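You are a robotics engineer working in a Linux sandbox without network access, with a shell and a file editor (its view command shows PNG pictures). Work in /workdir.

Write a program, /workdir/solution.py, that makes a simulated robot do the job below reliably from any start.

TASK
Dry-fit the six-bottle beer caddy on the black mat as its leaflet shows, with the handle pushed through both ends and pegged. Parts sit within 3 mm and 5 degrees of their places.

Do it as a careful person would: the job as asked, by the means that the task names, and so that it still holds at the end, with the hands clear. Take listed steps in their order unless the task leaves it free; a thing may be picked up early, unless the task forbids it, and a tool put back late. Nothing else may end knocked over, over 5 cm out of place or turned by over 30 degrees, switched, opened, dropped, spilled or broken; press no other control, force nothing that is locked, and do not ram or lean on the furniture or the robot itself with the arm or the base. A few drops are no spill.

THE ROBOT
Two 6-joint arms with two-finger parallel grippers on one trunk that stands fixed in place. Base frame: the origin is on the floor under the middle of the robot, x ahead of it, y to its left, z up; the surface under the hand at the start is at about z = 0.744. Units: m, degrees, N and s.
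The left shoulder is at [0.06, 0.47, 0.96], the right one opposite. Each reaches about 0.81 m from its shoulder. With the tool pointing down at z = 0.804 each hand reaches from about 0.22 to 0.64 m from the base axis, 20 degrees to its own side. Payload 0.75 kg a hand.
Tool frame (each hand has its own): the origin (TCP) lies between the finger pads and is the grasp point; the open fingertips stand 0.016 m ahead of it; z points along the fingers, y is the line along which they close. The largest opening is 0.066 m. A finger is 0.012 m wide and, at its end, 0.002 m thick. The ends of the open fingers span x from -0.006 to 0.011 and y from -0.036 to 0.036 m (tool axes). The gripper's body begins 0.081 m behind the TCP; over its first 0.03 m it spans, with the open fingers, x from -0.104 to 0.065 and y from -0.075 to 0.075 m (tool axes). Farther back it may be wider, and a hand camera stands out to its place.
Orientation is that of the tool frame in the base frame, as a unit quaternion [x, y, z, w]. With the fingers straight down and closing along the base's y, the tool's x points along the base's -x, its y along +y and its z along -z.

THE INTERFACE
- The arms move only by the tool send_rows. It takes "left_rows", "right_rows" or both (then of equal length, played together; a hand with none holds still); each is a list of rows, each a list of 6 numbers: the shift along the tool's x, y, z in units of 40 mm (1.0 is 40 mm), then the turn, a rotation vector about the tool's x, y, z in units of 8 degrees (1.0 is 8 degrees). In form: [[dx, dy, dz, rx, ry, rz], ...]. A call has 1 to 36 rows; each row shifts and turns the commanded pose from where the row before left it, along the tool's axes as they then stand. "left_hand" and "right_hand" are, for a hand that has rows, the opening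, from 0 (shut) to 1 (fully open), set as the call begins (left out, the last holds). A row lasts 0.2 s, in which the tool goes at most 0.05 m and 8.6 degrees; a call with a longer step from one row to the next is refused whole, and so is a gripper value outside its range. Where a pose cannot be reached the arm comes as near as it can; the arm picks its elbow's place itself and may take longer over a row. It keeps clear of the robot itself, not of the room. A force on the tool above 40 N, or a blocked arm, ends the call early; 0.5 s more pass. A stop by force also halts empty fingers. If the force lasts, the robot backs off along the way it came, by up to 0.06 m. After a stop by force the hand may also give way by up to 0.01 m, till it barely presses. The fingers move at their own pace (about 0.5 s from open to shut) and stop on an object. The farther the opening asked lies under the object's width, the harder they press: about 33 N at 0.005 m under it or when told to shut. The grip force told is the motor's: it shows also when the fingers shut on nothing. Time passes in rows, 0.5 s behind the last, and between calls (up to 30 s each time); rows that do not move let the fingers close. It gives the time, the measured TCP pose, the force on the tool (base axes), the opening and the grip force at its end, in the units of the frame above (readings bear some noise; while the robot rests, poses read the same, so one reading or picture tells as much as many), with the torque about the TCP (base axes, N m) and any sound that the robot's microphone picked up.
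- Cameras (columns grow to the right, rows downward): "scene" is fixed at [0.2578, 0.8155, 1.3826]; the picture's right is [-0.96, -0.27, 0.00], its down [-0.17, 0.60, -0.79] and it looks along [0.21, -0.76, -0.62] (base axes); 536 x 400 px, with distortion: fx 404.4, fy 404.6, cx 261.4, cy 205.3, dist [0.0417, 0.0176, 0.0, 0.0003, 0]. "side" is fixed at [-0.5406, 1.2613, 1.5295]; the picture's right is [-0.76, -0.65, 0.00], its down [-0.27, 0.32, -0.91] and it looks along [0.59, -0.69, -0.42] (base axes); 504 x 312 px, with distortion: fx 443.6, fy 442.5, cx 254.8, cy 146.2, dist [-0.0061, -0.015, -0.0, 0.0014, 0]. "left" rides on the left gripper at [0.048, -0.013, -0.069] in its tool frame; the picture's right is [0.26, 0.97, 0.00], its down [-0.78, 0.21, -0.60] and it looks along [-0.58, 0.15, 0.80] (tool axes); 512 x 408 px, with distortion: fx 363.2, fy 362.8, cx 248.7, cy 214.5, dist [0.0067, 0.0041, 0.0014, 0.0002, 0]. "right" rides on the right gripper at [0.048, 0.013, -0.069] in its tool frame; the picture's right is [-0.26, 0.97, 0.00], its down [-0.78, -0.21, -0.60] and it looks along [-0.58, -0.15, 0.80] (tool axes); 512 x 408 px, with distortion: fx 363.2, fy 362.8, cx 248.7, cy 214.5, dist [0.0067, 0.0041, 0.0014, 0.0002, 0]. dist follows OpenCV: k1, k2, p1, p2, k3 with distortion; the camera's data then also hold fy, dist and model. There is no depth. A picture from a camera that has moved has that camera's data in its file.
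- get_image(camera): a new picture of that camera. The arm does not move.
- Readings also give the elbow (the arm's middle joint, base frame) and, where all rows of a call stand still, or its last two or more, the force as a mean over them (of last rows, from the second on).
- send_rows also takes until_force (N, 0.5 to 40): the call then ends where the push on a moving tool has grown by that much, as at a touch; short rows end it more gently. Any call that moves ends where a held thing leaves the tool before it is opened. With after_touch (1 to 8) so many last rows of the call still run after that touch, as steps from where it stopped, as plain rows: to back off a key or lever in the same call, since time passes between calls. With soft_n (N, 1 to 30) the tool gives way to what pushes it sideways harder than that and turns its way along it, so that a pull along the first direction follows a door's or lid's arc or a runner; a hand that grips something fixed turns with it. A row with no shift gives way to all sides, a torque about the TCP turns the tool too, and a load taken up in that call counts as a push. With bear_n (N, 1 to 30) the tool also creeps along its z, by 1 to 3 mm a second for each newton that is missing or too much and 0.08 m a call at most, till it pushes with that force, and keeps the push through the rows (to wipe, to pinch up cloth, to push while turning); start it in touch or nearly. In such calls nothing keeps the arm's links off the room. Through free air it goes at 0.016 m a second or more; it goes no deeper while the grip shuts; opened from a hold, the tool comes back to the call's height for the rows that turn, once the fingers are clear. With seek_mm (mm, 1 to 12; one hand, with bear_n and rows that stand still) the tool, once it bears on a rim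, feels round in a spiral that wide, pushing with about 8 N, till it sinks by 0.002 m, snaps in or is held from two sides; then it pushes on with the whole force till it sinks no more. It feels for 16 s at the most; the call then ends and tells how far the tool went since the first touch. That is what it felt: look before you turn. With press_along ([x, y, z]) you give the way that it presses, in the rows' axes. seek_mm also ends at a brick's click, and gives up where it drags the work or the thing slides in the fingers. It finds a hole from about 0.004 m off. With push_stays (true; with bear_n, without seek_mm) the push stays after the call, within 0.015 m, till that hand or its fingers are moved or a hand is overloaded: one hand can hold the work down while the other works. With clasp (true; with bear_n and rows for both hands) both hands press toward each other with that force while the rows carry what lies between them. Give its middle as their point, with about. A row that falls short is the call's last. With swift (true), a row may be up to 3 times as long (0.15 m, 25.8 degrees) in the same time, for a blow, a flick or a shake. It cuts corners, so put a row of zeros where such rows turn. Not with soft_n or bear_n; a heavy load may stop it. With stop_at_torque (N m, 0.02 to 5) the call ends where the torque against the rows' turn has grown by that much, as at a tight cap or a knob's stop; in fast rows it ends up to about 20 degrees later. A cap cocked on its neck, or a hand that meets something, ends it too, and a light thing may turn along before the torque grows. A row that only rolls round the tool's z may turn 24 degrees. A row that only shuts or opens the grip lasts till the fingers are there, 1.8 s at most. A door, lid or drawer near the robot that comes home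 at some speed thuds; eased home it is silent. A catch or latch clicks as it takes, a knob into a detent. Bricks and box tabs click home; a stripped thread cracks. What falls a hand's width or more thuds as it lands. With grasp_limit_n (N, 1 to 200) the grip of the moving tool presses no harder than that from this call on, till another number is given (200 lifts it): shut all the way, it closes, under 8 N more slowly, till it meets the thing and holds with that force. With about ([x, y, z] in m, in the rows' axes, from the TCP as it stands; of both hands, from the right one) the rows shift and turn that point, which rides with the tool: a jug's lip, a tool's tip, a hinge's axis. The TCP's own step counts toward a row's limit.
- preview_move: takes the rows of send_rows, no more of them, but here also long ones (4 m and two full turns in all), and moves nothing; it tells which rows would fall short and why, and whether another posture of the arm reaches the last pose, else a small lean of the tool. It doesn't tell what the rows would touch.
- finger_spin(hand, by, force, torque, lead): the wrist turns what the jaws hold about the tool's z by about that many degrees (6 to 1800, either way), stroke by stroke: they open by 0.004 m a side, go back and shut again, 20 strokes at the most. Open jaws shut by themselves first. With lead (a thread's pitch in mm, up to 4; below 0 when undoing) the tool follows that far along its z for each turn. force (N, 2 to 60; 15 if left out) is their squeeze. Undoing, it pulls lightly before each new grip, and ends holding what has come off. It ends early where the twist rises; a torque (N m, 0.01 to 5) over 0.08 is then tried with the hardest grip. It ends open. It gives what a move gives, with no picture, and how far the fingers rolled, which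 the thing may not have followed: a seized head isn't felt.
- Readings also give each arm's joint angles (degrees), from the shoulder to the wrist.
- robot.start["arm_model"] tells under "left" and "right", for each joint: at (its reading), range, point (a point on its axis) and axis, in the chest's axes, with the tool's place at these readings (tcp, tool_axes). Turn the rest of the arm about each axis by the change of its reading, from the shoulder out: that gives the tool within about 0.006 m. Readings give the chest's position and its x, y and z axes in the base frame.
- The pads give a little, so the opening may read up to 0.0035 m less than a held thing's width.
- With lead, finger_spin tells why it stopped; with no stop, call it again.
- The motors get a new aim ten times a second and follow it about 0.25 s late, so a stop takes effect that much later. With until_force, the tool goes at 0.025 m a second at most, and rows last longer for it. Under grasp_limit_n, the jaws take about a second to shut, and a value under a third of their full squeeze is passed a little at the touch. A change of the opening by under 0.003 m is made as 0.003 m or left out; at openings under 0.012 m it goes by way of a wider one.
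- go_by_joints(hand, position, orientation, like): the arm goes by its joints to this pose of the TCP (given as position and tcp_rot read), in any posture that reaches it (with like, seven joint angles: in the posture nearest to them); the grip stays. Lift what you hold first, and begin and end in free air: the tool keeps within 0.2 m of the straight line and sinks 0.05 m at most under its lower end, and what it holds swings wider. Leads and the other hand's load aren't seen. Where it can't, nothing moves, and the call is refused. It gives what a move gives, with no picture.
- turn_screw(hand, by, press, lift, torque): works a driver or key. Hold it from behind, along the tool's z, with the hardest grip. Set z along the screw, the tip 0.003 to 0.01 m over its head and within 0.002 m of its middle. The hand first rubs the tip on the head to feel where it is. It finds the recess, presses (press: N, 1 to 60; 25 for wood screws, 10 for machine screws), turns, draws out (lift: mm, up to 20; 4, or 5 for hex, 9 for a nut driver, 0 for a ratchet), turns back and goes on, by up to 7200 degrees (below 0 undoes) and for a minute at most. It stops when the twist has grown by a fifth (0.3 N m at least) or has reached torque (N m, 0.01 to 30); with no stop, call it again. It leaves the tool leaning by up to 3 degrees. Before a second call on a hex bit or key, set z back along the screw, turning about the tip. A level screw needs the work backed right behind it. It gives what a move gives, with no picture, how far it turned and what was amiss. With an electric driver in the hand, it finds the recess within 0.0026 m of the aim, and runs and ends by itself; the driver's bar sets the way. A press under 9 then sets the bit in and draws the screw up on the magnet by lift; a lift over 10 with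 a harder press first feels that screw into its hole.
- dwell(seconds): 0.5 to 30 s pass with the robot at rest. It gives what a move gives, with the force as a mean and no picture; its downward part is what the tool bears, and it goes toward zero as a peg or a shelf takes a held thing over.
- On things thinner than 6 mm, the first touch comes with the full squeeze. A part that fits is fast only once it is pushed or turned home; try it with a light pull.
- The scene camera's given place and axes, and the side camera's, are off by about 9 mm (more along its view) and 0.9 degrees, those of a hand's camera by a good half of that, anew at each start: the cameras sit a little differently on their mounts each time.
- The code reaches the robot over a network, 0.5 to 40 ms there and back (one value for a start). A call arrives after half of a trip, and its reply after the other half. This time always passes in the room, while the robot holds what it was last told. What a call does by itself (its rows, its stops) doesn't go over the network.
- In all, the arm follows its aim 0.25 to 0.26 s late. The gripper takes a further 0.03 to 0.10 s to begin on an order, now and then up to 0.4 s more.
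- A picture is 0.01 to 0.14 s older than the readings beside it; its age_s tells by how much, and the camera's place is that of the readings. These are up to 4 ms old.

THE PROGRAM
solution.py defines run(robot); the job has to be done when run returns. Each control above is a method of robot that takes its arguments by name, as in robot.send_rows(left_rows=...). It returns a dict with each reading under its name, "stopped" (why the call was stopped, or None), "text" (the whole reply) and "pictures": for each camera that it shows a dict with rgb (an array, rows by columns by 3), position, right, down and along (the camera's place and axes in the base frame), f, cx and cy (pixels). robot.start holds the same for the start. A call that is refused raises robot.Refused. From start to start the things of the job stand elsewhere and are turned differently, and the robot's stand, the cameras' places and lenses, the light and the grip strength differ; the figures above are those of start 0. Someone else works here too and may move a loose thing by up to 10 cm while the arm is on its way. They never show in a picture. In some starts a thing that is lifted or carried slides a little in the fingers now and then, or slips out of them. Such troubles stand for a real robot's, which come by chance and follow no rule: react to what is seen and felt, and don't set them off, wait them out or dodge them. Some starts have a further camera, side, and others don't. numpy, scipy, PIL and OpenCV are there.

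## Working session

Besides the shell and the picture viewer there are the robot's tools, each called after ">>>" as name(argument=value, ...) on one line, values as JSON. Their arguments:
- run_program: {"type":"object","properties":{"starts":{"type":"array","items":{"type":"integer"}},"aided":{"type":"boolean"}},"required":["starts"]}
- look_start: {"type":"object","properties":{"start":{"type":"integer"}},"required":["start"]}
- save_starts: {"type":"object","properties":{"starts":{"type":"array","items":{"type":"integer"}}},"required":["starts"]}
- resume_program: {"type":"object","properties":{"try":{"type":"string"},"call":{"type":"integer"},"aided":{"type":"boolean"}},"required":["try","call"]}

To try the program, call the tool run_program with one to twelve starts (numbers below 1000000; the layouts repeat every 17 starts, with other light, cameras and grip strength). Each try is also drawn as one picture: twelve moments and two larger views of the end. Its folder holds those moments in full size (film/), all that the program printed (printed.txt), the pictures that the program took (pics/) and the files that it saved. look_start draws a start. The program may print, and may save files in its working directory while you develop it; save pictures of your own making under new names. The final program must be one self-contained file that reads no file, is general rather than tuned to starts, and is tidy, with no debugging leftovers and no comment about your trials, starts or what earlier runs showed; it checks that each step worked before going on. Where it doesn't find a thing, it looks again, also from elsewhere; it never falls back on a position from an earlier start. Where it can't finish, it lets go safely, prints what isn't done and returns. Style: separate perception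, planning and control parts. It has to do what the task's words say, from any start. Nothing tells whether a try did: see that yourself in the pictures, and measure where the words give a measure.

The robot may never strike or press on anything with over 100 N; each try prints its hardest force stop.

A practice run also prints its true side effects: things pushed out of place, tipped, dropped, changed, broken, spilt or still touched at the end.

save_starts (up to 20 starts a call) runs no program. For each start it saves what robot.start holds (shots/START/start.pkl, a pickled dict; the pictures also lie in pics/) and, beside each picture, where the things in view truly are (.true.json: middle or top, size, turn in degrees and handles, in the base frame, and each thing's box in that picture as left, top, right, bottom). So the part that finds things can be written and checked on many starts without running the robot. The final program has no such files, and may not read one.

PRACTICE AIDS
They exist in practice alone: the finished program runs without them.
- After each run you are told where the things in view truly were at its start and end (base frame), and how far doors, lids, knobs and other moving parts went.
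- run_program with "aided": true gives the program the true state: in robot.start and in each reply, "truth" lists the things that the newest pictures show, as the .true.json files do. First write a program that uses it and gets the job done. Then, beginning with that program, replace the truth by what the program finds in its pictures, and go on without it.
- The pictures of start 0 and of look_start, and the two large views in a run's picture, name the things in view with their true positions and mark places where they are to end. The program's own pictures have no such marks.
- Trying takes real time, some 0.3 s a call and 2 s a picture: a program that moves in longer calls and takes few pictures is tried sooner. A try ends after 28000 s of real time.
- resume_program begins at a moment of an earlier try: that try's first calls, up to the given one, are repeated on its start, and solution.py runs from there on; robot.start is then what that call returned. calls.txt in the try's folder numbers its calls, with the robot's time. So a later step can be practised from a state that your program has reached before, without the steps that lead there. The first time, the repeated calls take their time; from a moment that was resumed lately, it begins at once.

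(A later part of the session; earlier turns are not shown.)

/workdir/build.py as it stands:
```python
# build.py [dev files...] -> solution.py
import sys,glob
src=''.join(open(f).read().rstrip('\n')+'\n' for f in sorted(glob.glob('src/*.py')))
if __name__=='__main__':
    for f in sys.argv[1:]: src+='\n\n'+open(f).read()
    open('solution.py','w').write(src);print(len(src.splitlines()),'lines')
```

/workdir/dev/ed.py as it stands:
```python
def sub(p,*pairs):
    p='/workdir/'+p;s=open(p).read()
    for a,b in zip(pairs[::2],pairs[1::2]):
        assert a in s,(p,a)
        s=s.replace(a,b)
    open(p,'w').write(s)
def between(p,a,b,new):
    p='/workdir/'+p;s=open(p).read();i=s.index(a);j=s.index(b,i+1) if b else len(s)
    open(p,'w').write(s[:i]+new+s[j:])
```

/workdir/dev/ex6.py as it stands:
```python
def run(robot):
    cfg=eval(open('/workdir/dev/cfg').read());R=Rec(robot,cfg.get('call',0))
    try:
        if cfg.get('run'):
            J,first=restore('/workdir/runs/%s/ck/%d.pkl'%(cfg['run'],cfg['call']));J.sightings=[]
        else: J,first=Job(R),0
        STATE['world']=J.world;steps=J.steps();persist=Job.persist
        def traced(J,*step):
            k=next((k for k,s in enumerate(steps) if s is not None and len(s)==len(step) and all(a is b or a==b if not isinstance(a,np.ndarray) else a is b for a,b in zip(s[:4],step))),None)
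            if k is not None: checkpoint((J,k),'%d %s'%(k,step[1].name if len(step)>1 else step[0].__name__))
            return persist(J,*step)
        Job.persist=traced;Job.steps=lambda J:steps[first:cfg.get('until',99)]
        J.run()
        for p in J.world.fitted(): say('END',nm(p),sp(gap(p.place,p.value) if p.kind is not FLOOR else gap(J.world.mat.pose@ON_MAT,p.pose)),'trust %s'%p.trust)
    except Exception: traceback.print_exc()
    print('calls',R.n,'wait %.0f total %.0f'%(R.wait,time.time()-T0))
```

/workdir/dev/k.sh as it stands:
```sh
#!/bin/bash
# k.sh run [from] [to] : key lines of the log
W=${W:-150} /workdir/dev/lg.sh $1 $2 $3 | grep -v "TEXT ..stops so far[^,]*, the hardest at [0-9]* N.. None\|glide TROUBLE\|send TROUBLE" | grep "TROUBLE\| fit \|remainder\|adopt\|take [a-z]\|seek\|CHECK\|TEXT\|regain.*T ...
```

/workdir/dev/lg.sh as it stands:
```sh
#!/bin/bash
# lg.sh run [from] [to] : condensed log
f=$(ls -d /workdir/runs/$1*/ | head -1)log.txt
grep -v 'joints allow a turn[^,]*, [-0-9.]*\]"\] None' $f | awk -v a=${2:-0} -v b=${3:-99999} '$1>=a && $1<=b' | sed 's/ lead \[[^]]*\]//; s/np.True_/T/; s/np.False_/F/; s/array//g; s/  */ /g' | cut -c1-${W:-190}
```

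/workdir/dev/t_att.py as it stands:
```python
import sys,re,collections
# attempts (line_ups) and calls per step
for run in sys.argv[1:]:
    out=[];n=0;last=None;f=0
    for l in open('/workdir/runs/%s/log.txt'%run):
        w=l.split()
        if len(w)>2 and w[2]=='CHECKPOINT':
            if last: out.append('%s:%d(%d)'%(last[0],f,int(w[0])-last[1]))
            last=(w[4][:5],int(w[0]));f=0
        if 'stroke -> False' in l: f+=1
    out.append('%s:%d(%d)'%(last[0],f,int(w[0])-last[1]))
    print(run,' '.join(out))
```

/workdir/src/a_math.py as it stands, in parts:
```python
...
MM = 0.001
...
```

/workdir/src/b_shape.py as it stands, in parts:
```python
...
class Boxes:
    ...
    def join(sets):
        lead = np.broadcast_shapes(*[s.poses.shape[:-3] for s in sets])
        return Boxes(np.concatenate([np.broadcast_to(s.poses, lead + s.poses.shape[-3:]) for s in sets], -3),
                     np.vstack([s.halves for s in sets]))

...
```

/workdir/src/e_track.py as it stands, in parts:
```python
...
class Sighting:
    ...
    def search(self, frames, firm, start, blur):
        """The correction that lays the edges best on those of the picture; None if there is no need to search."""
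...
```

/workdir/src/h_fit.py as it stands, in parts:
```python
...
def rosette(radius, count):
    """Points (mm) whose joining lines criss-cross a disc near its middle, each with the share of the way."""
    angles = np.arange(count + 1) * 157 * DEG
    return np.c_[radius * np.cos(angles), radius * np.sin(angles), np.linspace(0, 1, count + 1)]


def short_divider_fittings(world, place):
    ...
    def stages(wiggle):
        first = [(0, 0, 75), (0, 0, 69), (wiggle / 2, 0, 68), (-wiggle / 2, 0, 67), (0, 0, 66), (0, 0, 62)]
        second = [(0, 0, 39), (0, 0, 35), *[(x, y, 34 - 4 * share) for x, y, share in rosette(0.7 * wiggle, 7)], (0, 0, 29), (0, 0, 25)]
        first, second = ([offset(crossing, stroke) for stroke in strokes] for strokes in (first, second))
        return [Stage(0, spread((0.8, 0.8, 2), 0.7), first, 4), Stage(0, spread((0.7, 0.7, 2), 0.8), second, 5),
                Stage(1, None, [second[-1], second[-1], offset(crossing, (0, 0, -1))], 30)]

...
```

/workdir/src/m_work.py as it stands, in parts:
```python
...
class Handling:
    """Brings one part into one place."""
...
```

```bash
cd /workdir && cat > dev/ex_drop.py <<'E'
_thrust=Handling.thrust
def _t(s,poses,ahead): return _thrust(s,poses[:1] if ahead<15*MM else poses,ahead)
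Handling.thrust=_t
E
echo "dict(until=7)" > dev/cfg; python3 build.py dev/trace.py dev/ex6.py dev/ex_drop.py
```

```text
3594 lines
```

>>> run_program(starts=[136,157,161,128])

```text
start 136: the program ran to its end; ended at 551 s after 291 calls; force stops 0; side effects: none; picture: runs/042_start136/film.png
truly, at the start (base frame, m): caddy floor middle [0.552, -0.002, 0.751], turned -90.0 degrees; end panel middle [0.505, -0.332, 0.874], turned 0.0 degrees; pale slat middle [0.419, 0.395, 0.763], turned 0.0 degrees; red slat middle [0.419, 0.226, 0.763], turned 0.0 degrees; pale slat middle [0.419, 0.311, 0.763], turned 0.0 degrees; top rail middle [0.35, -0.002, 0.757], turned -90.0 degrees; short divider middle [0.505, -0.207, 0.781], turned 0.0 degrees; handle peg middle [0.581, 0.373, 0.77], turned -92.0 degrees; end panel middle [0.505, -0.396, 0.874], turned 0.0 degrees; pale slat middle [0.413, 0.436, 0.753], turned -4.0 degrees; red slat middle [0.419, 0.185, 0.763], turned 0.0 degrees; pale slat middle [0.419, 0.269, 0.763], turned 0.0 degrees; top rail middle [0.412, -0.002, 0.757], turned -90.0 degrees; short divider middle [0.505, -0.267, 0.781], turned 0.0 degrees; handle peg middle [0.586, 0.175, 0.77], turned 101.0 degrees; long divider middle [0.335, -0.293, 0.786], turned -90.0 degrees
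truly, at the end (base frame, m): caddy floor middle [0.55, -0.001, 0.751], turned -94.0 degrees; end panel middle [0.544, -0.113, 0.872], turned -4.0 degrees; pale slat middle [0.419, 0.395, 0.763], turned 0.0 degrees; red slat middle [0.419, 0.226, 0.763], turned 0.0 degrees; pale slat middle [0.419, 0.311, 0.763], turned 0.0 degrees; top rail middle [0.35, -0.002, 0.757], turned -90.0 degrees; short divider middle [0.547, -0.038, 0.795], turned -3.0 degrees; handle peg middle [0.581, 0.373, 0.77], turned -92.0 degrees; end panel middle [0.557, 0.111, 0.872], turned 177.0 degrees; pale slat middle [0.413, 0.436, 0.753], turned -4.0 degrees; red slat middle [0.419, 0.185, 0.763], turned 0.0 degrees; pale slat middle [0.419, 0.269, 0.763], turned 0.0 degrees; top rail middle [0.412, -0.002, 0.757], turned -90.0 degrees; short divider middle [0.553, 0.034, 0.795], turned 177.0 degrees; long divider middle [0.55, -0.002, 0.792], turned -94.0 degrees; handle bar middle [0.295, -0.002, 0.761], turned -90.0 degrees
Trouble: the right hand is not where it was sent
Trouble: the short divider does not go in
Not done: one red slat is not fitted; one red slat is not fitted; one pale slat is not fitted; one pale slat is not fitted; one pale slat is not fitted; one pale slat is not fitted; one top rail is not fitted; one top rail is not fitted; one handle is not fitted; one peg is not fitted; one peg is not fitted
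calls 291 wait 210 total 348

start 157: the program ran to its end; ended at 416 s after 233 calls; force stops 0; side effects: none; picture: runs/042_start157/film.png
truly, at the start (base frame, m): caddy floor middle [0.552, -0.002, 0.751], turned -90.0 degrees; end panel middle [0.505, -0.332, 0.874], turned 0.0 degrees; pale slat middle [0.419, 0.395, 0.763], turned 0.0 degrees; red slat middle [0.419, 0.226, 0.763], turned 0.0 degrees; pale slat middle [0.419, 0.311, 0.763], turned 0.0 degrees; top rail middle [0.35, -0.002, 0.757], turned -90.0 degrees; short divider middle [0.505, -0.207, 0.781], turned 0.0 degrees; handle peg middle [0.567, 0.271, 0.772], turned -176.0 degrees; end panel middle [0.505, -0.396, 0.874], turned 0.0 degrees; pale slat middle [0.419, 0.353, 0.763], turned 0.0 degrees; red slat middle [0.419, 0.185, 0.763], turned 0.0 degrees; pale slat middle [0.419, 0.269, 0.763], turned 0.0 degrees; top rail middle [0.412, -0.002, 0.757], turned -90.0 degrees; short divider middle [0.505, -0.267, 0.781], turned 0.0 degrees; handle peg middle [0.59, 0.177, 0.77], turned 119.0 degrees; long divider middle [0.335, -0.293, 0.786], turned -90.0 degrees
truly, at the end (base frame, m): caddy floor middle [0.553, -0.001, 0.751], turned -94.0 degrees; end panel middle [0.545, -0.113, 0.872], turned -4.0 degrees; pale slat middle [0.419, 0.395, 0.763], turned 0.0 degrees; red slat middle [0.419, 0.226, 0.763], turned 0.0 degrees; pale slat middle [0.419, 0.311, 0.763], turned 0.0 degrees; top rail middle [0.35, -0.002, 0.757], turned -90.0 degrees; short divider middle [0.551, -0.038, 0.795], turned -4.0 degrees; handle peg middle [0.567, 0.271, 0.772], turned -176.0 degrees; end panel middle [0.561, 0.111, 0.872], turned 176.0 degrees; pale slat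 middle [0.419, 0.353, 0.763], turned 0.0 degrees; red slat middle [0.419, 0.185, 0.763], turned 0.0 degrees; pale slat middle [0.419, 0.269, 0.763], turned 0.0 degrees; top rail middle [0.412, -0.002, 0.757], turned -90.0 degrees; short divider middle [0.555, 0.034, 0.795], turned -3.0 degrees; handle peg middle [0.59, 0.177, 0.77], turned 119.0 degrees; long divider middle [0.553, -0.002, 0.792], turned 86.0 degrees
Trouble: the short divider is not where it was
Not done: one red slat is not fitted; one red slat is not fitted; one pale slat is not fitted; one pale slat is not fitted; one pale slat is not fitted; one pale slat is not fitted; one top rail is not fitted; one top rail is not fitted; one handle is not fitted; one peg is not fitted; one peg is not fitted
calls 233 wait 158 total 243

start 161: the program ran to its end; ended at 450 s after 253 calls; force stops 0; side effects: none; picture: runs/042_start161/film.png
truly, at the start (base frame, m): caddy floor middle [0.552, -0.002, 0.751], turned -90.0 degrees; end panel middle [0.505, -0.332, 0.874], turned 0.0 degrees; pale slat middle [0.419, 0.395, 0.763], turned 0.0 degrees; red slat middle [0.419, 0.226, 0.763], turned 0.0 degrees; pale slat middle [0.419, 0.311, 0.763], turned 0.0 degrees; top rail middle [0.35, -0.002, 0.757], turned -90.0 degrees; short divider middle [0.505, -0.207, 0.781], turned 0.0 degrees; handle peg middle [0.465, 0.165, 0.765], turned -91.0 degrees; end panel middle [0.505, -0.396, 0.874], turned 0.0 degrees; pale slat middle [0.419, 0.353, 0.763], turned 0.0 degrees; red slat middle [0.419, 0.185, 0.763], turned 0.0 degrees; pale slat middle [0.419, 0.269, 0.763], turned 0.0 degrees; top rail middle [0.41, -0.004, 0.757], turned -91.0 degrees; short divider middle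 [0.505, -0.267, 0.781], turned 0.0 degrees; handle peg middle [0.594, 0.372, 0.77], turned 114.0 degrees; long divider middle [0.335, -0.293, 0.786], turned -90.0 degrees
truly, at the end (base frame, m): caddy floor middle [0.552, -0.003, 0.751], turned -94.0 degrees; end panel middle [0.545, -0.115, 0.872], turned -4.0 degrees; pale slat middle [0.419, 0.395, 0.763], turned 0.0 degrees; red slat middle [0.419, 0.226, 0.763], turned 0.0 degrees; pale slat middle [0.419, 0.311, 0.763], turned 0.0 degrees; top rail middle [0.35, -0.002, 0.757], turned -90.0 degrees; short divider middle [0.551, -0.039, 0.795], turned -4.0 degrees; handle peg middle [0.465, 0.165, 0.765], turned -91.0 degrees; end panel middle [0.559, 0.109, 0.872], turned 176.0 degrees; pale slat middle [0.419, 0.353, 0.763], turned 0.0 degrees; red slat middle [0.419, 0.185, 0.763], turned 0.0 degrees; pale slat middle [0.419, 0.269, 0.763], turned 0.0 degrees; top rail middle [0.41, -0.004, 0.757], turned -91.0 degrees; short divider middle [0.555, 0.032, 0.795], turned -3.0 degrees; handle peg middle [0.594, 0.372, 0.77], turned 114.0 degrees; long divider middle [0.553, -0.004, 0.792], turned 86.0 degrees
Not done: one red slat is not fitted; one red slat is not fitted; one pale slat is not fitted; one pale slat is not fitted; one pale slat is not fitted; one pale slat is not fitted; one top rail is not fitted; one top rail is not fitted; one handle is not fitted; one peg is not fitted; one peg is not fitted
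calls 253 wait 171 total 271

start 128: the program ran to its end; ended at 476 s after 267 calls; force stops 0; side effects: none; picture: runs/042_start128/film.png
truly, at the start (base frame, m): caddy floor middle [0.552, -0.002, 0.751], turned -90.0 degrees; end panel middle [0.505, -0.332, 0.874], turned 0.0 degrees; pale slat middle [0.419, 0.395, 0.763], turned 0.0 degrees; red slat middle [0.419, 0.226, 0.763], turned 0.0 degrees; pale slat middle [0.419, 0.311, 0.763], turned 0.0 degrees; top rail middle [0.35, -0.002, 0.757], turned -90.0 degrees; short divider middle [0.505, -0.207, 0.781], turned 0.0 degrees; handle peg middle [0.584, 0.298, 0.772], turned 129.0 degrees; end panel middle [0.505, -0.396, 0.874], turned 0.0 degrees; pale slat middle [0.419, 0.353, 0.763], turned 0.0 degrees; red slat middle [0.481, 0.159, 0.754], turned 180.0 degrees; pale slat middle [0.419, 0.269, 0.763], turned 0.0 degrees; top rail middle [0.412, -0.002, 0.757], turned -90.0 degrees; short divider middle [0.505, -0.267, 0.781], turned 0.0 degrees; handle peg middle [0.265, 0.201, 0.766], turned -52.0 degrees; long divider middle [0.335, -0.293, 0.786], turned -90.0 degrees
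truly, at the end (base frame, m): caddy floor middle [0.552, -0.002, 0.751], turned -94.0 degrees; end panel middle [0.545, -0.114, 0.872], turned -4.0 degrees; pale slat middle [0.419, 0.395, 0.763], turned 0.0 degrees; red slat middle [0.419, 0.226, 0.763], turned 0.0 degrees; pale slat middle [0.419, 0.311, 0.763], turned 0.0 degrees; top rail middle [0.35, -0.002, 0.757], turned -90.0 degrees; short divider middle [0.549, -0.038, 0.795], turned -4.0 degrees; handle peg middle [0.584, 0.298, 0.772], turned 129.0 degrees; end panel middle [0.559, 0.11, 0.872], turned 176.0 degrees; pale slat middle [0.419, 0.353, 0.763], turned 0.0 degrees; red slat middle [0.481, 0.159, 0.754], turned 180.0 degrees; pale slat middle [0.419, 0.269, 0.763], turned 0.0 degrees; top rail middle [0.412, -0.002, 0.757], turned -90.0 degrees; short divider middle [0.554, 0.034, 0.795], turned -4.0 degrees; handle peg middle [0.265, 0.201, 0.766], turned -52.0 degrees; long divider middle [0.551, -0.001, 0.792], turned -94.0 degrees
Not done: one red slat is not fitted; one red slat is not fitted; one pale slat is not fitted; one pale slat is not fitted; one pale slat is not fitted; one pale slat is not fitted; one top rail is not fitted; one top rail is not fitted; one handle is not fitted; one peg is not fitted; one peg is not fitted
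calls 267 wait 175 total 299
```

```bash
cd /workdir && cat > dev/t_short.py <<'E'
import sys,re
for run in sys.argv[1:]:
  cur=None;out=[]
  for l in open(f'runs/{run}/log.txt'):
    if 'CHECKPOINT' in l: cur=l.split('CHECKPOINT')[1].split()[0]; 
    if cur in('5','6'):
        if 'CHECKPOINT' in l: out.append('\n  |')
        m=re.search(r'remainder -> (\S+) of (\S+) astray (\S+) off \[\s*(\S+)\s+(\S+)',l)
        if m: out.append({'4.0':'a','5.0':'b'}.get(m[2],'c')+m[1]+f'({m[4]},{m[5]})')
        if 'TROUBLE' in l: out.append('T'+l.split()[0])
        if 'adopt' in l: out.append(re.sub(' +','',l[l.index('adopt'):].strip())[20:])
  print(run,' '.join(out))
E
python3 dev/t_short.py 042_start136 042_start157 042_start161 042_start128; python3 dev/t_att.py 042_start136 042_start157 042_start161 042_start128
```

```text
042_start136 
  | a-0.5(-0.1,-1.3) b-2.9(-0.5,-1.4) c23.4(0.4,-2.3) er0',np.True_,array([-0.5,-1.,-0.4,1.2,-0.,0.1])) 
  | a-0.2(0.9,-0.9) b8.8(1.7,-2.6) b8.9(1.4,-2.1) b8.8(1.5,-2.5) b8.5(2.,-2.6) T266 a2.4(1.,-1.7) b-0.6(0.5,1.3) c24.1(-1.1,0.4) er1',np.True_,array([0.,-1.,0.2,-0.2,-0.1,0.3]))
042_start157 
  | a1.4(-0.2,2.4) b9.8(-0.2,4.4) b-1.7(-0.2,-1.5) c25.7(2.4,-1.3) er0',np.True_,array([0.9,-1.4,0.6,-0.7,-0.3,0.4])) 
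  | T195 T195 a0.1(1.1,-0.) b1.2(0.2,0.2) c26.1(0.6,0.) er1',np.True_,array([0.7,-0.3,0.1,0.1,-0.1,0.2]))
042_start161 
  | a0.0(0.2,0.8) b-1.6(0.8,-1.7) c25.0(-0.4,-1.1) er0',np.True_,array([-0.2,-0.6,0.2,-0.7,-0.1,-0.2])) 
  | a-0.0(0.8,-0.8) b6.4(1.4,0.1) b1.1(0.1,-0.1) c26.5(0.2,0.1) er1',np.True_,array([0.8,-0.2,0.1,0.1,-0.,0.]))
042_start128 
  | a0.3(-0.2,-0.9) b0.2(-0.3,-1.1) c25.2(0.1,-0.9) er0',np.True_,array([0.,-1.5,0.2,-0.4,-0.1,-0.])) 
  | a2.3(-0.8,-0.6) b0.4(0.5,-0.) c27.4(0.1,0.9) er1',np.True_,array([-0.4,-0.1,-0.2,-0.5,-0.2,-0.2]))
042_start136 surve:0(19) set_f:0(50) end:0(34) end:0(35) long:0(31) short:0(34) short:4(88)
042_start157 surve:0(11) set_f:0(34) end:0(22) end:0(39) long:0(25) short:1(53) short:0(49)
042_start161 surve:0(16) set_f:0(49) end:0(20) end:2(54) long:0(32) short:0(35) short:1(47)
042_start128 surve:0(22) set_f:0(50) end:2(41) end:1(40) long:0(32) short:0(34) short:0(48)
```

```bash
cd /workdir && W=400 dev/lg.sh 042_start136 225 291 | sed 's/end_panel[01] [0-9]*\/[-0-9.]*!*//g; s/[a-z]*_\(slat\|rail\)[0-9] [0-9]*\/[-0-9.]*!*//g; s/\(peg\|floor\|handle\)[0-9] [0-9]*\/[-0-9.]*!*//g;  s/  */ /g' | grep -v "line_up $\|stroke $\|best ->" | cut -c1-160; W=170 dev/k.sh 042_start136 60 120;  W=170 dev/k.sh 042_start157 185 200
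```

```text
 225 285 travel -> 3 corners q[ 58. 41. 81. -87. 49. 114.] left err [ 0.1 -1.7 0.4] 0.2 F [-1. -1. 4.] w 4.9
 226 287 travel -> 2 corners q[ 25. 28. 103. 93. 64. -4.] right err [-0. -1.2 -1.8] 0.3 F [-11. -6. 3.] w 65.9
 227 288 look -> right long_divider0 480/0.57 short_divider0 584/0.60 short_divider1 526/0.60 | inhand [ 0.9 -0. -1.1 -0.1 0. -0.6]
 228 288 glide -> left err [0.7 0.5 1.6] 0.1 F [-0. -1. 4.] w 4.9
 229 289 look -> right long_divider0 390/0.60 short_divider0 585/0.61 short_divider1 704/0.65 | inhand [ 0.9 -0.1 -1.1 -0.3 0.1 -0.4]
 229 289 settle [-0.9 -0.7 -1.3 0.2 0.1 -0. ]
 229 289 settle -> [-0.9 -0.7 -1.3 0.2 0.1 -0. ]
 229 289 line_up -> doubt 0.74
 230 290 glide -> left err [ 0.7 -0.6 0.1] 0.4 F [-6. 10. 4.] w 4.9
 231 291 look -> right long_divider0 350/0.59 short_divider0 586/0.60 short_divider1 686/0.63 | inhand [ 0.9 -0.1 -1.2 -0.2 0.2 -0.5]
 231 291 remainder -> -0.2 of 4.0 astray 1.2 off [ 0.9 -0.9 -0.2 -0.1 0.1 -0.3]
 231 291 stroke -> True
 232 293 look -> right long_divider0 362/0.59 short_divider0 586/0.60 short_divider1 687/0.61 | inhand [ 0.9 -0.1 -1.2 -0.3 0.2 -0.5]
 233 294 glide -> left err [ 0.9 -0.3 1.2] 0.3 F [-7. 10. 5.] w 4.9
 234 295 look -> right long_divider0 330/0.54 short_divider0 586/0.61 short_divider1 579/0.63 | inhand [ 0.8 -0.1 -1.2 -0.4 0.3 -0.4]
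 234 295 settle [-1.1 0.8 -0.9 0.1 0. 0.3]
 236 296 settle -> [ 0.5 -0.3 1.7 -0.2 -0.4 -0.3]
 237 296 look -> right long_divider0 380/0.39 short_divider0 587/0.62 short_divider1 562/0.61 | inhand [ 0.7 -0.1 -1.2 -0.5 0.3 -0.4]
 237 296 settle [ 0.6 -0.4 1.7 -0.2 -0.4 -0.3]
 237 296 settle -> [ 0.6 -0.4 1.7 -0.2 -0.4 -0.3]
 237 296 line_up -> doubt 0.70
 238 299 glide -> left err [ 1.1 -2.7 8.2] 1.2 F [-7. 12. 9.] w 4.9
 239 300 look -> right long_divider0 340/0.55 short_divider0 587/0.59 short_divider1 537/0.58 | inhand [ 0.6 -0.1 -1.3 -0.3 0.5 -0.3]
 239 300 remainder -> 8.8 of 5.0 astray 2.9 off [ 1.7 -2.6 8.8 -0.3 -1.3 -0.2]
 239 300 stroke -> False
 240 300 glide -> left err [-0.3 -1.5 -2. ] 0.5 F [ 8. -13. -10.] w 4.9
 241 302 look -> right long_divider0 338/0.57 short_divider0 587/0.60 short_divider1 572/0.63 | inhand [ 0.5 -0.1 -1.1 -0.3 0.4 -0.3]
 242 303 glide -> left err [-0.7 -0.4 -1.6] 0.1 F [-3. 4. 4.] w 4.9
 242 303 settle [ 0.8 0.4 1.7 -0.1 -0.1 0. ]
 242 303 settle -> [ 0.8 0.4 1.7 -0.1 -0.1 0. ]
 242 303 line_up -> doubt 0.97
 243 305 glide -> left err [ 0.5 -2. 8.1] 1.1 F [-8. 12. 9.] w 4.9
 244 306 look -> right long_divider0 317/0.57 short_divider0 587/0.59 short_divider1 538/0.58 | inhand [ 0.4 -0.1 -1.4 -0.3 0.6 -0.4]
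 244 306 remainder -> 8.9 of 5.0 astray 2.4 off [ 1.4 -2.1 8.9 -0. -1.3 -0.2]
 244 306 stroke -> False
 245 306 glide -> left err [-1.7 -1.1 -1.6] 0.5 F [ 6. -11. -9.] w 4.9
 246 308 look -> right long_divider0 345/0.52 short_divider0 588/0.59 short_divider1 573/0.61 | inhand [ 0.5 -0.1 -1.3 -0.2 0.4 -0.3]
 247 309 glide -> left err [-0.4 -0.8 1.9] 0.4 F [ 1. -2. 4.] w 4.9
 248 310 look -> right long_divider0 345/0.59 short_divider0 588/0.62 short_divider1 584/0.62 | inhand [ 0.4 -0.1 -1.5 -0.2 0.4 -0.3]
 248 310 settle [-0.3 1.2 -1.7 0.1 0.2 0.3]
 250 310 settle -> [-0.2 -0.8 0.6 -0.2 0.2 0. ]
 251 311 look -> right long_divider0 365/0.59 short_divider0 588/0.63 short_divider1 567/0.62 | inhand [ 0.4 -0.1 -1.4 -0.2 0.4 -0.3]
 251 311 settle [-0.1 -1. 0.5 -0.3 0.2 0. ]
 252 312 settle -> [ 0.1 -0.1 1.7 -0.2 -0. 0.3]
 253 312 look -> right long_divider0 371/0.58 short_divider0 588/0.61 short_divider1 557/0.62 | inhand [ 0.4 -0.1 -1.4 -0.2 0.4 -0.3]
 253 312 settle [ 0.2 0.1 1.6 -0.2 0. 0.4]
 253 312 settle -> [ 0.2 0.1 1.6 -0.2 0. 0.4]
 253 312 line_up -> doubt 0.65
 254 315 glide -> left err [ 1.6 -2.4 8.4] 1.0 F [-5. 7. 8.] w 4.9
 255 316 look -> right long_divider0 318/0.59 short_divider0 588/0.61 short_divider1 545/0.59 | inhand [ 0.2 -0.1 -1.5 -0.2 0.8 -0.3]
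 255 316 remainder -> 8.8 of 5.0 astray 2.7 off [ 1.5 -2.5 8.8 -0.6 -1.2 0. ]
 255 316 stroke -> False
 256 317 glide -> left err [ 0.4 -0.6 -1. ] 0.3 F [ 7. -13. -11.] w 4.9
 257 319 look -> right long_divider0 342/0.56 short_divider0 589/0.61 short_divider1 585/0.61 | inhand [ 0.3 -0.1 -1.5 -0.2 0.7 -0.2]
 258 319 glide -> left err [-0. 0.6 1. ] 0.8 F [-1. 1. 4.] w 4.9
 258 319 settle [ 0.6 -0. -0.5 0.6 -0.5 -0.1]
 258 319 settle -> [ 0.6 -0. -0.5 0.6 -0.5 -0.1]
 258 319 line_up -> doubt 0.94
 259 322 glide -> left err [ 1.2 -3.6 8.6] 1.0 F [-9. 13. 10.] w 5.0
 260 323 look -> right long_divider0 338/0.57 short_divider0 589/0.61 short_divider1 515/0.62 | inhand [-0. -0.2 -1.9 0.3 0.7 -0.2]
 260 323 remainder -> 8.5 of 5.0 astray 3.2 off [ 2. -2.6 8.5 0.1 -0.9 0.5]
 260 323 stroke -> False
 261 324 glide -> left err [ 1. -1.1 -2.7] 0.2 F [ 8. -14. -10.] w 5.0
 261 324 back_out 
 262 325 glide -> left err [ 0.7 -1. -3.6] 0.2 F [ 8. -11. -9.] w 5.0
 263 325 glide -> left err [ 0.4 -0.5 -3. ] 0.2 F [ 9. -13. -9.] w 4.9
 264 325 glide -> left err [ 0.2 -0.3 -2.4] 0.2 F [ 8. -12. -9.] w 4.9
 265 326 glide -> left err [ 0.6 -0.9 -2.7] 0.4 F [ 2. -3. -8.] w 4.9
 266 326 glide -> left err [ 0.4 -0.5 -1.9] 0.0 F [ 9. -14. -7.] w 4.9
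 266 326 fit TROUBLE the short divider does not go in
 266 326 recover 
 267 327 look -> left short_divider1 717/0.64 | inhand [ 0.5 -0.2 -1.6 0.1 0.7 -0.1]
 267 327 plan -> [('left', 1.1)]
 267 327 fit short_divider1 fitting 0.0 left c[-42. -0. 48.] tilt 67 head -4 q[ 58. 53. 80. -95. 49. 127.] cost 1.1
 269 328 travel -> 2 corners q[ 58. 41. 81. -86. 49. 113.] left err [-0.8 0.2 -1.8] 0.2 F [ 9. -14. -8.] w 4.9
 270 329 look -> right long_divider0 480/0.58 short_divider0 589/0.63 short_divider1 552/0.61 | inhand [ 0.5 0.1 -0.4 0.3 0.3 -0.3]
 271 330 glide -> left err [-1.4 0.3 0.7] 0.1 F [1. 0. 4.] w 4.9
 272 331 look -> right long_divider0 391/0.60 short_divider0 593/0.61 short_divider1 711/0.64 | inhand [ 0.5 0. -0.4 0.2 0.3 -0.3]
 272 331 settle [ 0.9 -0.6 -0.3 -0.1 0.1 0.1]
 272 331 settle -> [ 0.9 -0.6 -0.3 -0.1 0.1 0.1]
 272 331 line_up -> doubt 0.67
 273 332 glide -> left err [ 0.5 -1.1 2.1] 0.5 F [-5. 5. 5.] w 4.9
 274 333 look -> right long_divider0 357/0.62 short_divider0 589/0.62 short_divider1 674/0.63 | inhand [ 0.6 0. -0.3 0.2 0.2 -0.2]
 274 333 remainder -> 2.4 of 4.0 astray 1.9 off [ 1. -1.7 2.4 -0.5 -0.1 -0.1]
 274 333 stroke -> True
 275 335 look -> right long_divider0 357/0.60 short_divider0 589/0.61 short_divider1 674/0.63 | inhand [ 0.6 0. -0.3 0.1 0.2 -0.3]
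 276 336 glide -> left err [0.9 0.6 2.1] 0.4 F [-5. 8. 4.] w 4.9
 277 337 look -> right long_divider0 343/0.57 short_divider0 590/0.63 short_divider1 582/0.63 | inhand [ 0.6 0. -0.4 0.1 0.2 -0.2]
 277 337 settle [-0.9 -0.4 -1.8 0.1 -0.1 -0.3]
 280 338 settle -> [-0.4 0.2 0.3 0.1 0. -0.2]
 281 339 look -> right long_divider0 356/0.58 short_divider0 590/0.62 short_divider1 580/0.63 | inhand [ 0.6 -0. -0.3 0.1 0.3 -0.2]
 281 339 settle [-0.3 -0.1 0.4 0.1 0. -0.2]
 281 339 settle -> [-0.3 -0.1 0.4 0.1 0. -0.2]
 281 339 line_up -> doubt 0.66
 282 342 glide -> left err [ 0.3 1.2 -0.6] 0.3 F [-6. 9. 4.] w 4.9
 283 343 look -> right long_divider0 391/0.60 short_divider0 590/0.62 short_divider1 517/0.60 | inhand [ 0.4 -0. -0.4 -0.2 0.6 -0.3]
 283 343 remainder -> -0.6 of 5.0 astray 1.3 off [ 0.5 1.3 -0.6 0.2 -0.4 -0.2]
 283 343 stroke -> True
 284 343 glide -> left err [-0.9 0.1 -2.1] 0.2 F [ 4. -4. -8.] w 4.9
 285 344 look -> right long_divider0 400/0.59 short_divider0 599/0.58 short_divider1 508/0.62 | inhand [ 0.5 -0. -0.1 -0.1 0.5 -0.4]
 285 344 remainder -> 24.1 of 30.0 astray 1.0 off [-1.1 0.4 24.1 0.3 0.1 0.2]
 285 344 stroke -> True
 286 345 grip -> left F [ 2. -1. -1.] w 33.8
 287 345 glide -> left err [-0.8 -0.1 -2.6] 0.4 F [ 7. -11. -10.] w 33.8
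 288 346 look -> right long_divider0 487/0.57 short_divider0 591/0.56 short_divider1 612/0.55 
 288 346 fit -> (([ 0. , -1. , 0.2, -0.2, -0.1, 0.3]), 'floor', ([-1. , -2. , 0.8, 0.2, -0. , -3.4]))
 288 346 adopt -> ('short_divider1', T, ([ 0. , -1. , 0.2, -0.2, -0.1, 0.3]))
 290 347 travel -> 3 corners q[ 20. -22. 108. 0. 80. 20.] left err [-0.9 -0.4 1.2] 0.7 F [ 8. -4. 4.] w 33.8
 291 348 travel -> 2 corners q[ 20. -22. 108. 0. 80. 20.] right err [-0.9 -0.6 1.9] 0.2 F [9. 3. 4.] w 65.9
 291 348 END floor0 [-1. -2. 0.8 0.2 -0. -3.4] trust [3. 2.57]
 291 348 END end_panel0 [ 1.1 -0.2 -1. 0. -0.1 -0.1] trust [3. 3.]
 291 348 END end_panel1 [-0.2 0.5 0.1 0.5 -0.1 0.3] trust [3. 3.]
 291 348 END long_divider0 [1.3 0.5 0. 0.3 0.1 0. ] trust [3. 3.]
 291 348 END short_divider0 [ 0.4 -1. -0.2 0.1 -0.3 -0.3] trust [3. 3.]
 291 348 END short_divider1 [ 0. -1. 0.2 -0.2 -0.1 0.3] trust [3. 3.]
69 CHECKPOINT 2 end panel 69
71 regain -> ('pale_slat2', True)
73 regain -> ('pale_slat2', True)
75 seek pale_slat2
78 seek -> (False, '[413. 438. 754.] x[ 1. -0.07 -0. ] z[-0. -0.01 -1. ]')
78 take end_panel0 right c[ 0. 0. 160.] tilt 75 head 0 q[ 30. 15. 137. -142. 51. -18.] cost 0.0
86 fit end_panel0 f0.0 right c[ 0. -0. 159.] tilt 75 head -4 q[ 53. 39. 91. -100. 55. -52.] cost 0.9
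97 rem 2.5 a 0.3 off [-0.1 -0.1 2.6 -0.1 -0. 0.2]
100 rem 2.2 a 0.4 off [ 0.3 -0.3 2.2 -0.2 0.1 0.1]
103 fit -> (([ 0.2, 0.3, -0.4, 0.9, 0.2, 0.5]), 'floor', ([-1.6, -1.5, 0.9, 0.1, 0.2, -3.6]))
103 adopt -> ('end_panel0', T, ([ 0.2, 0.3, -0.4, 0.9, 0.2, 0.5]))
103 CHECKPOINT 3 end panel 103
103 take end_panel1 right c[ 0. 0. 190.] tilt 37 head 0 q[ 13. 1. 117. -18. 27. 26.] cost 0.2
112 take end_panel1 left c[ 0. 0. 130.] tilt 75 head -127 q[42. 38. 81. 79. 79. 60.] cost 0.9
120 fit end_panel1 f0.0 left c[ -1. -0. 130.] tilt 75 head -3 q[ 50. 41. 94. -113. 49. -43.] cost 0.9
193 take short_divider1 left c[-57. 0. 61.] tilt 41 head -67 q[60. 17. 77. 6. 45. 2.] cost 1.1
195 approach TROUBLE the short divider is not where it was
195 take TROUBLE the short divider is not where it was
197 take short_divider1 left c[-57. 0. 48.] tilt 32 head -62 q[ 56. 13. 81. 4. 54. -21.] cost 1.1
```

```bash
cd /workdir && cat > /tmp/e.py <<'E'
exec(open('dev/ed.py').read())
sub('src/h_fit.py','''(0, 0, 35), *[(x, y, 34 - 4 * share) for x, y, share in rosette(0.7 * wiggle, 7)], (0, 0, 29), (0, 0, 25)]''',
'''*[(x, y, 35 - 5 * share) for x, y, share in rosette(0.9 * wiggle, 15)], (0, 0, 29), (0, 0, 25)]''')
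E
python3 /tmp/e.py; grep "CHECKPOINT [56]" runs/042_start136/log.txt; c=$(grep "CHECKPOINT 6" runs/042_start136/log.txt | awk '{print $NF}'); echo "dict(until=7,run='042_start136',call=$c)" > dev/cfg; python3 build.py dev/trace.py dev/ex6.py; cat dev/cfg
```

```text
 169   230 CHECKPOINT 5 short divider 169
 203   264 CHECKPOINT 6 short divider 203
3589 lines
dict(until=7,run='042_start136',call=203)
```

>>> resume_program(try="042_start136", call=203)

```text
start 136: the program ran to its end; ended at 476 s after 44 calls; force stops 0; side effects: none; picture: runs/043_start136/film.png
truly, at the start (base frame, m): caddy floor middle [0.552, -0.002, 0.751], turned -90.0 degrees; end panel middle [0.505, -0.332, 0.874], turned 0.0 degrees; pale slat middle [0.419, 0.395, 0.763], turned 0.0 degrees; red slat middle [0.419, 0.226, 0.763], turned 0.0 degrees; pale slat middle [0.419, 0.311, 0.763], turned 0.0 degrees; top rail middle [0.35, -0.002, 0.757], turned -90.0 degrees; short divider middle [0.505, -0.207, 0.781], turned 0.0 degrees; handle peg middle [0.581, 0.373, 0.77], turned -92.0 degrees; end panel middle [0.505, -0.396, 0.874], turned 0.0 degrees; pale slat middle [0.413, 0.436, 0.753], turned -4.0 degrees; red slat middle [0.419, 0.185, 0.763], turned 0.0 degrees; pale slat middle [0.419, 0.269, 0.763], turned 0.0 degrees; top rail middle [0.412, -0.002, 0.757], turned -90.0 degrees; short divider middle [0.505, -0.267, 0.781], turned 0.0 degrees; handle peg middle [0.586, 0.175, 0.77], turned 101.0 degrees; long divider middle [0.335, -0.293, 0.786], turned -90.0 degrees
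truly, at the end (base frame, m): caddy floor middle [0.55, -0.001, 0.751], turned -94.0 degrees; end panel middle [0.544, -0.113, 0.872], turned -4.0 degrees; pale slat middle [0.419, 0.395, 0.763], turned 0.0 degrees; red slat middle [0.419, 0.226, 0.763], turned 0.0 degrees; pale slat middle [0.419, 0.311, 0.763], turned 0.0 degrees; top rail middle [0.35, -0.002, 0.757], turned -90.0 degrees; short divider middle [0.549, -0.038, 0.795], turned -4.0 degrees; handle peg middle [0.581, 0.373, 0.77], turned -92.0 degrees; end panel middle [0.557, 0.111, 0.872], turned 177.0 degrees; pale slat middle [0.413, 0.436, 0.753], turned -4.0 degrees; red slat middle [0.419, 0.185, 0.763], turned 0.0 degrees; pale slat middle [0.419, 0.269, 0.763], turned 0.0 degrees; top rail middle [0.412, -0.002, 0.757], turned -90.0 degrees; short divider middle [0.553, 0.034, 0.795], turned -3.0 degrees; handle peg middle [0.586, 0.175, 0.77], turned 101.0 degrees; long divider middle [0.551, -0.002, 0.792], turned -94.0 degrees
Not done: one red slat is not fitted; one red slat is not fitted; one pale slat is not fitted; one pale slat is not fitted; one pale slat is not fitted; one pale slat is not fitted; one top rail is not fitted; one top rail is not fitted; one handle is not fitted; one peg is not fitted; one peg is not fitted
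calls 247 wait 29 total 139
```

>>> resume_program(try="042_start136", call=203)

```text
start 136: the program ran to its end; ended at 487 s after 49 calls; force stops 0; side effects: none; picture: runs/044_start136/film.png
truly, at the start (base frame, m): caddy floor middle [0.552, -0.002, 0.751], turned -90.0 degrees; end panel middle [0.505, -0.332, 0.874], turned 0.0 degrees; pale slat middle [0.419, 0.395, 0.763], turned 0.0 degrees; red slat middle [0.419, 0.226, 0.763], turned 0.0 degrees; pale slat middle [0.419, 0.311, 0.763], turned 0.0 degrees; top rail middle [0.35, -0.002, 0.757], turned -90.0 degrees; short divider middle [0.505, -0.207, 0.781], turned 0.0 degrees; handle peg middle [0.581, 0.373, 0.77], turned -92.0 degrees; end panel middle [0.505, -0.396, 0.874], turned 0.0 degrees; pale slat middle [0.413, 0.436, 0.753], turned -4.0 degrees; red slat middle [0.419, 0.185, 0.763], turned 0.0 degrees; pale slat middle [0.419, 0.269, 0.763], turned 0.0 degrees; top rail middle [0.412, -0.002, 0.757], turned -90.0 degrees; short divider middle [0.505, -0.267, 0.781], turned 0.0 degrees; handle peg middle [0.586, 0.175, 0.77], turned 101.0 degrees; long divider middle [0.335, -0.293, 0.786], turned -90.0 degrees
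truly, at the end (base frame, m): caddy floor middle [0.55, -0.001, 0.751], turned -94.0 degrees; end panel middle [0.544, -0.113, 0.872], turned -4.0 degrees; pale slat middle [0.419, 0.395, 0.763], turned 0.0 degrees; red slat middle [0.419, 0.226, 0.763], turned 0.0 degrees; pale slat middle [0.419, 0.311, 0.763], turned 0.0 degrees; top rail middle [0.35, -0.002, 0.757], turned -90.0 degrees; short divider middle [0.548, -0.038, 0.795], turned -4.0 degrees; handle peg middle [0.581, 0.373, 0.77], turned -92.0 degrees; end panel middle [0.557, 0.111, 0.872], turned 177.0 degrees; pale slat middle [0.413, 0.436, 0.753], turned -4.0 degrees; red slat middle [0.419, 0.185, 0.763], turned 0.0 degrees; pale slat middle [0.419, 0.269, 0.763], turned 0.0 degrees; top rail middle [0.412, -0.002, 0.757], turned -90.0 degrees; short divider middle [0.552, 0.034, 0.795], turned -3.0 degrees; handle peg middle [0.586, 0.175, 0.77], turned 101.0 degrees; long divider middle [0.55, -0.002, 0.792], turned -94.0 degrees
Not done: one red slat is not fitted; one red slat is not fitted; one pale slat is not fitted; one pale slat is not fitted; one pale slat is not fitted; one pale slat is not fitted; one top rail is not fitted; one top rail is not fitted; one handle is not fitted; one peg is not fitted; one peg is not fitted
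calls 252 wait 30 total 38
```

>>> resume_program(try="042_start136", call=203)

```text
start 136: the program ran to its end; ended at 497 s after 47 calls; force stops 0; side effects: none; picture: runs/045_start136/film.png
truly, at the start (base frame, m): caddy floor middle [0.552, -0.002, 0.751], turned -90.0 degrees; end panel middle [0.505, -0.332, 0.874], turned 0.0 degrees; pale slat middle [0.419, 0.395, 0.763], turned 0.0 degrees; red slat middle [0.419, 0.226, 0.763], turned 0.0 degrees; pale slat middle [0.419, 0.311, 0.763], turned 0.0 degrees; top rail middle [0.35, -0.002, 0.757], turned -90.0 degrees; short divider middle [0.505, -0.207, 0.781], turned 0.0 degrees; handle peg middle [0.581, 0.373, 0.77], turned -92.0 degrees; end panel middle [0.505, -0.396, 0.874], turned 0.0 degrees; pale slat middle [0.413, 0.436, 0.753], turned -4.0 degrees; red slat middle [0.419, 0.185, 0.763], turned 0.0 degrees; pale slat middle [0.419, 0.269, 0.763], turned 0.0 degrees; top rail middle [0.412, -0.002, 0.757], turned -90.0 degrees; short divider middle [0.505, -0.267, 0.781], turned 0.0 degrees; handle peg middle [0.586, 0.175, 0.77], turned 101.0 degrees; long divider middle [0.335, -0.293, 0.786], turned -90.0 degrees
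truly, at the end (base frame, m): caddy floor middle [0.55, -0.001, 0.751], turned -94.0 degrees; end panel middle [0.544, -0.113, 0.872], turned -4.0 degrees; pale slat middle [0.419, 0.395, 0.763], turned 0.0 degrees; red slat middle [0.419, 0.226, 0.763], turned 0.0 degrees; pale slat middle [0.419, 0.311, 0.763], turned 0.0 degrees; top rail middle [0.35, -0.002, 0.757], turned -90.0 degrees; short divider middle [0.548, -0.037, 0.795], turned -3.0 degrees; handle peg middle [0.581, 0.373, 0.77], turned -92.0 degrees; end panel middle [0.557, 0.111, 0.872], turned 177.0 degrees; pale slat middle [0.413, 0.436, 0.753], turned -4.0 degrees; red slat middle [0.419, 0.185, 0.763], turned 0.0 degrees; pale slat middle [0.419, 0.269, 0.763], turned 0.0 degrees; top rail middle [0.412, -0.002, 0.757], turned -90.0 degrees; short divider middle [0.553, 0.034, 0.795], turned 177.0 degrees; handle peg middle [0.586, 0.175, 0.77], turned 101.0 degrees; long divider middle [0.55, -0.002, 0.792], turned -94.0 degrees
Not done: one red slat is not fitted; one red slat is not fitted; one pale slat is not fitted; one pale slat is not fitted; one pale slat is not fitted; one pale slat is not fitted; one top rail is not fitted; one top rail is not fitted; one handle is not fitted; one peg is not fitted; one peg is not fitted
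calls 250 wait 33 total 40
```

>>> resume_program(try="042_start136", call=203)

```text
start 136: the program ran to its end; ended at 490 s after 45 calls; force stops 0; side effects: none; picture: runs/046_start136/film.png
truly, at the start (base frame, m): caddy floor middle [0.552, -0.002, 0.751], turned -90.0 degrees; end panel middle [0.505, -0.332, 0.874], turned 0.0 degrees; pale slat middle [0.419, 0.395, 0.763], turned 0.0 degrees; red slat middle [0.419, 0.226, 0.763], turned 0.0 degrees; pale slat middle [0.419, 0.311, 0.763], turned 0.0 degrees; top rail middle [0.35, -0.002, 0.757], turned -90.0 degrees; short divider middle [0.505, -0.207, 0.781], turned 0.0 degrees; handle peg middle [0.581, 0.373, 0.77], turned -92.0 degrees; end panel middle [0.505, -0.396, 0.874], turned 0.0 degrees; pale slat middle [0.413, 0.436, 0.753], turned -4.0 degrees; red slat middle [0.419, 0.185, 0.763], turned 0.0 degrees; pale slat middle [0.419, 0.269, 0.763], turned 0.0 degrees; top rail middle [0.412, -0.002, 0.757], turned -90.0 degrees; short divider middle [0.505, -0.267, 0.781], turned 0.0 degrees; handle peg middle [0.586, 0.175, 0.77], turned 101.0 degrees; long divider middle [0.335, -0.293, 0.786], turned -90.0 degrees
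truly, at the end (base frame, m): caddy floor middle [0.55, -0.001, 0.751], turned -94.0 degrees; end panel middle [0.544, -0.113, 0.872], turned -4.0 degrees; pale slat middle [0.419, 0.395, 0.763], turned 0.0 degrees; red slat middle [0.419, 0.226, 0.763], turned 0.0 degrees; pale slat middle [0.419, 0.311, 0.763], turned 0.0 degrees; top rail middle [0.35, -0.002, 0.757], turned -90.0 degrees; short divider middle [0.548, -0.038, 0.795], turned -4.0 degrees; handle peg middle [0.581, 0.373, 0.77], turned -92.0 degrees; end panel middle [0.557, 0.111, 0.872], turned 177.0 degrees; pale slat middle [0.413, 0.436, 0.753], turned -4.0 degrees; red slat middle [0.419, 0.185, 0.763], turned 0.0 degrees; pale slat middle [0.419, 0.269, 0.763], turned 0.0 degrees; top rail middle [0.412, -0.002, 0.757], turned -90.0 degrees; short divider middle [0.552, 0.034, 0.795], turned 177.0 degrees; handle peg middle [0.586, 0.175, 0.77], turned 101.0 degrees; long divider middle [0.55, -0.002, 0.792], turned -94.0 degrees
Not done: one red slat is not fitted; one red slat is not fitted; one pale slat is not fitted; one pale slat is not fitted; one pale slat is not fitted; one pale slat is not fitted; one top rail is not fitted; one top rail is not fitted; one handle is not fitted; one peg is not fitted; one peg is not fitted; one end panel sits 4.9 mm and 2.0 degrees off
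calls 248 wait 32 total 38
```

```bash
cd /workdir; python3 dev/t_short.py $(ls runs | tail -4)
```

```text
043_start136 
  | a-0.0(0.7,-1.7) b0.9(-0.1,-0.1) c2.1(0.6,-1.3) er1',np.True_,array([0.6,-1.1,0.2,-0.2,-0.,0.2]))
044_start136 
  | a0.5(-0.2,-0.8) b0.5(0.8,0.8) c0.6(0.2,-0.3) er1',np.True_,array([-0.3,-1.1,0.1,0.1,-0.2,0.2]))
045_start136 
  | a-2.0(-0.2,0.2) b-0.0(0.2,0.1) c0.8(0.8,-0.6) er1',np.True_,array([0.4,-0.9,-0.2,0.2,-0.,0.3]))
046_start136 
  | a-0.6(0.1,-0.) b0.0(0.6,0.8) c0.4(0.7,-1.) er1',np.True_,array([0.3,-1.1,0.,-0.4,-0.,0.5]))
```

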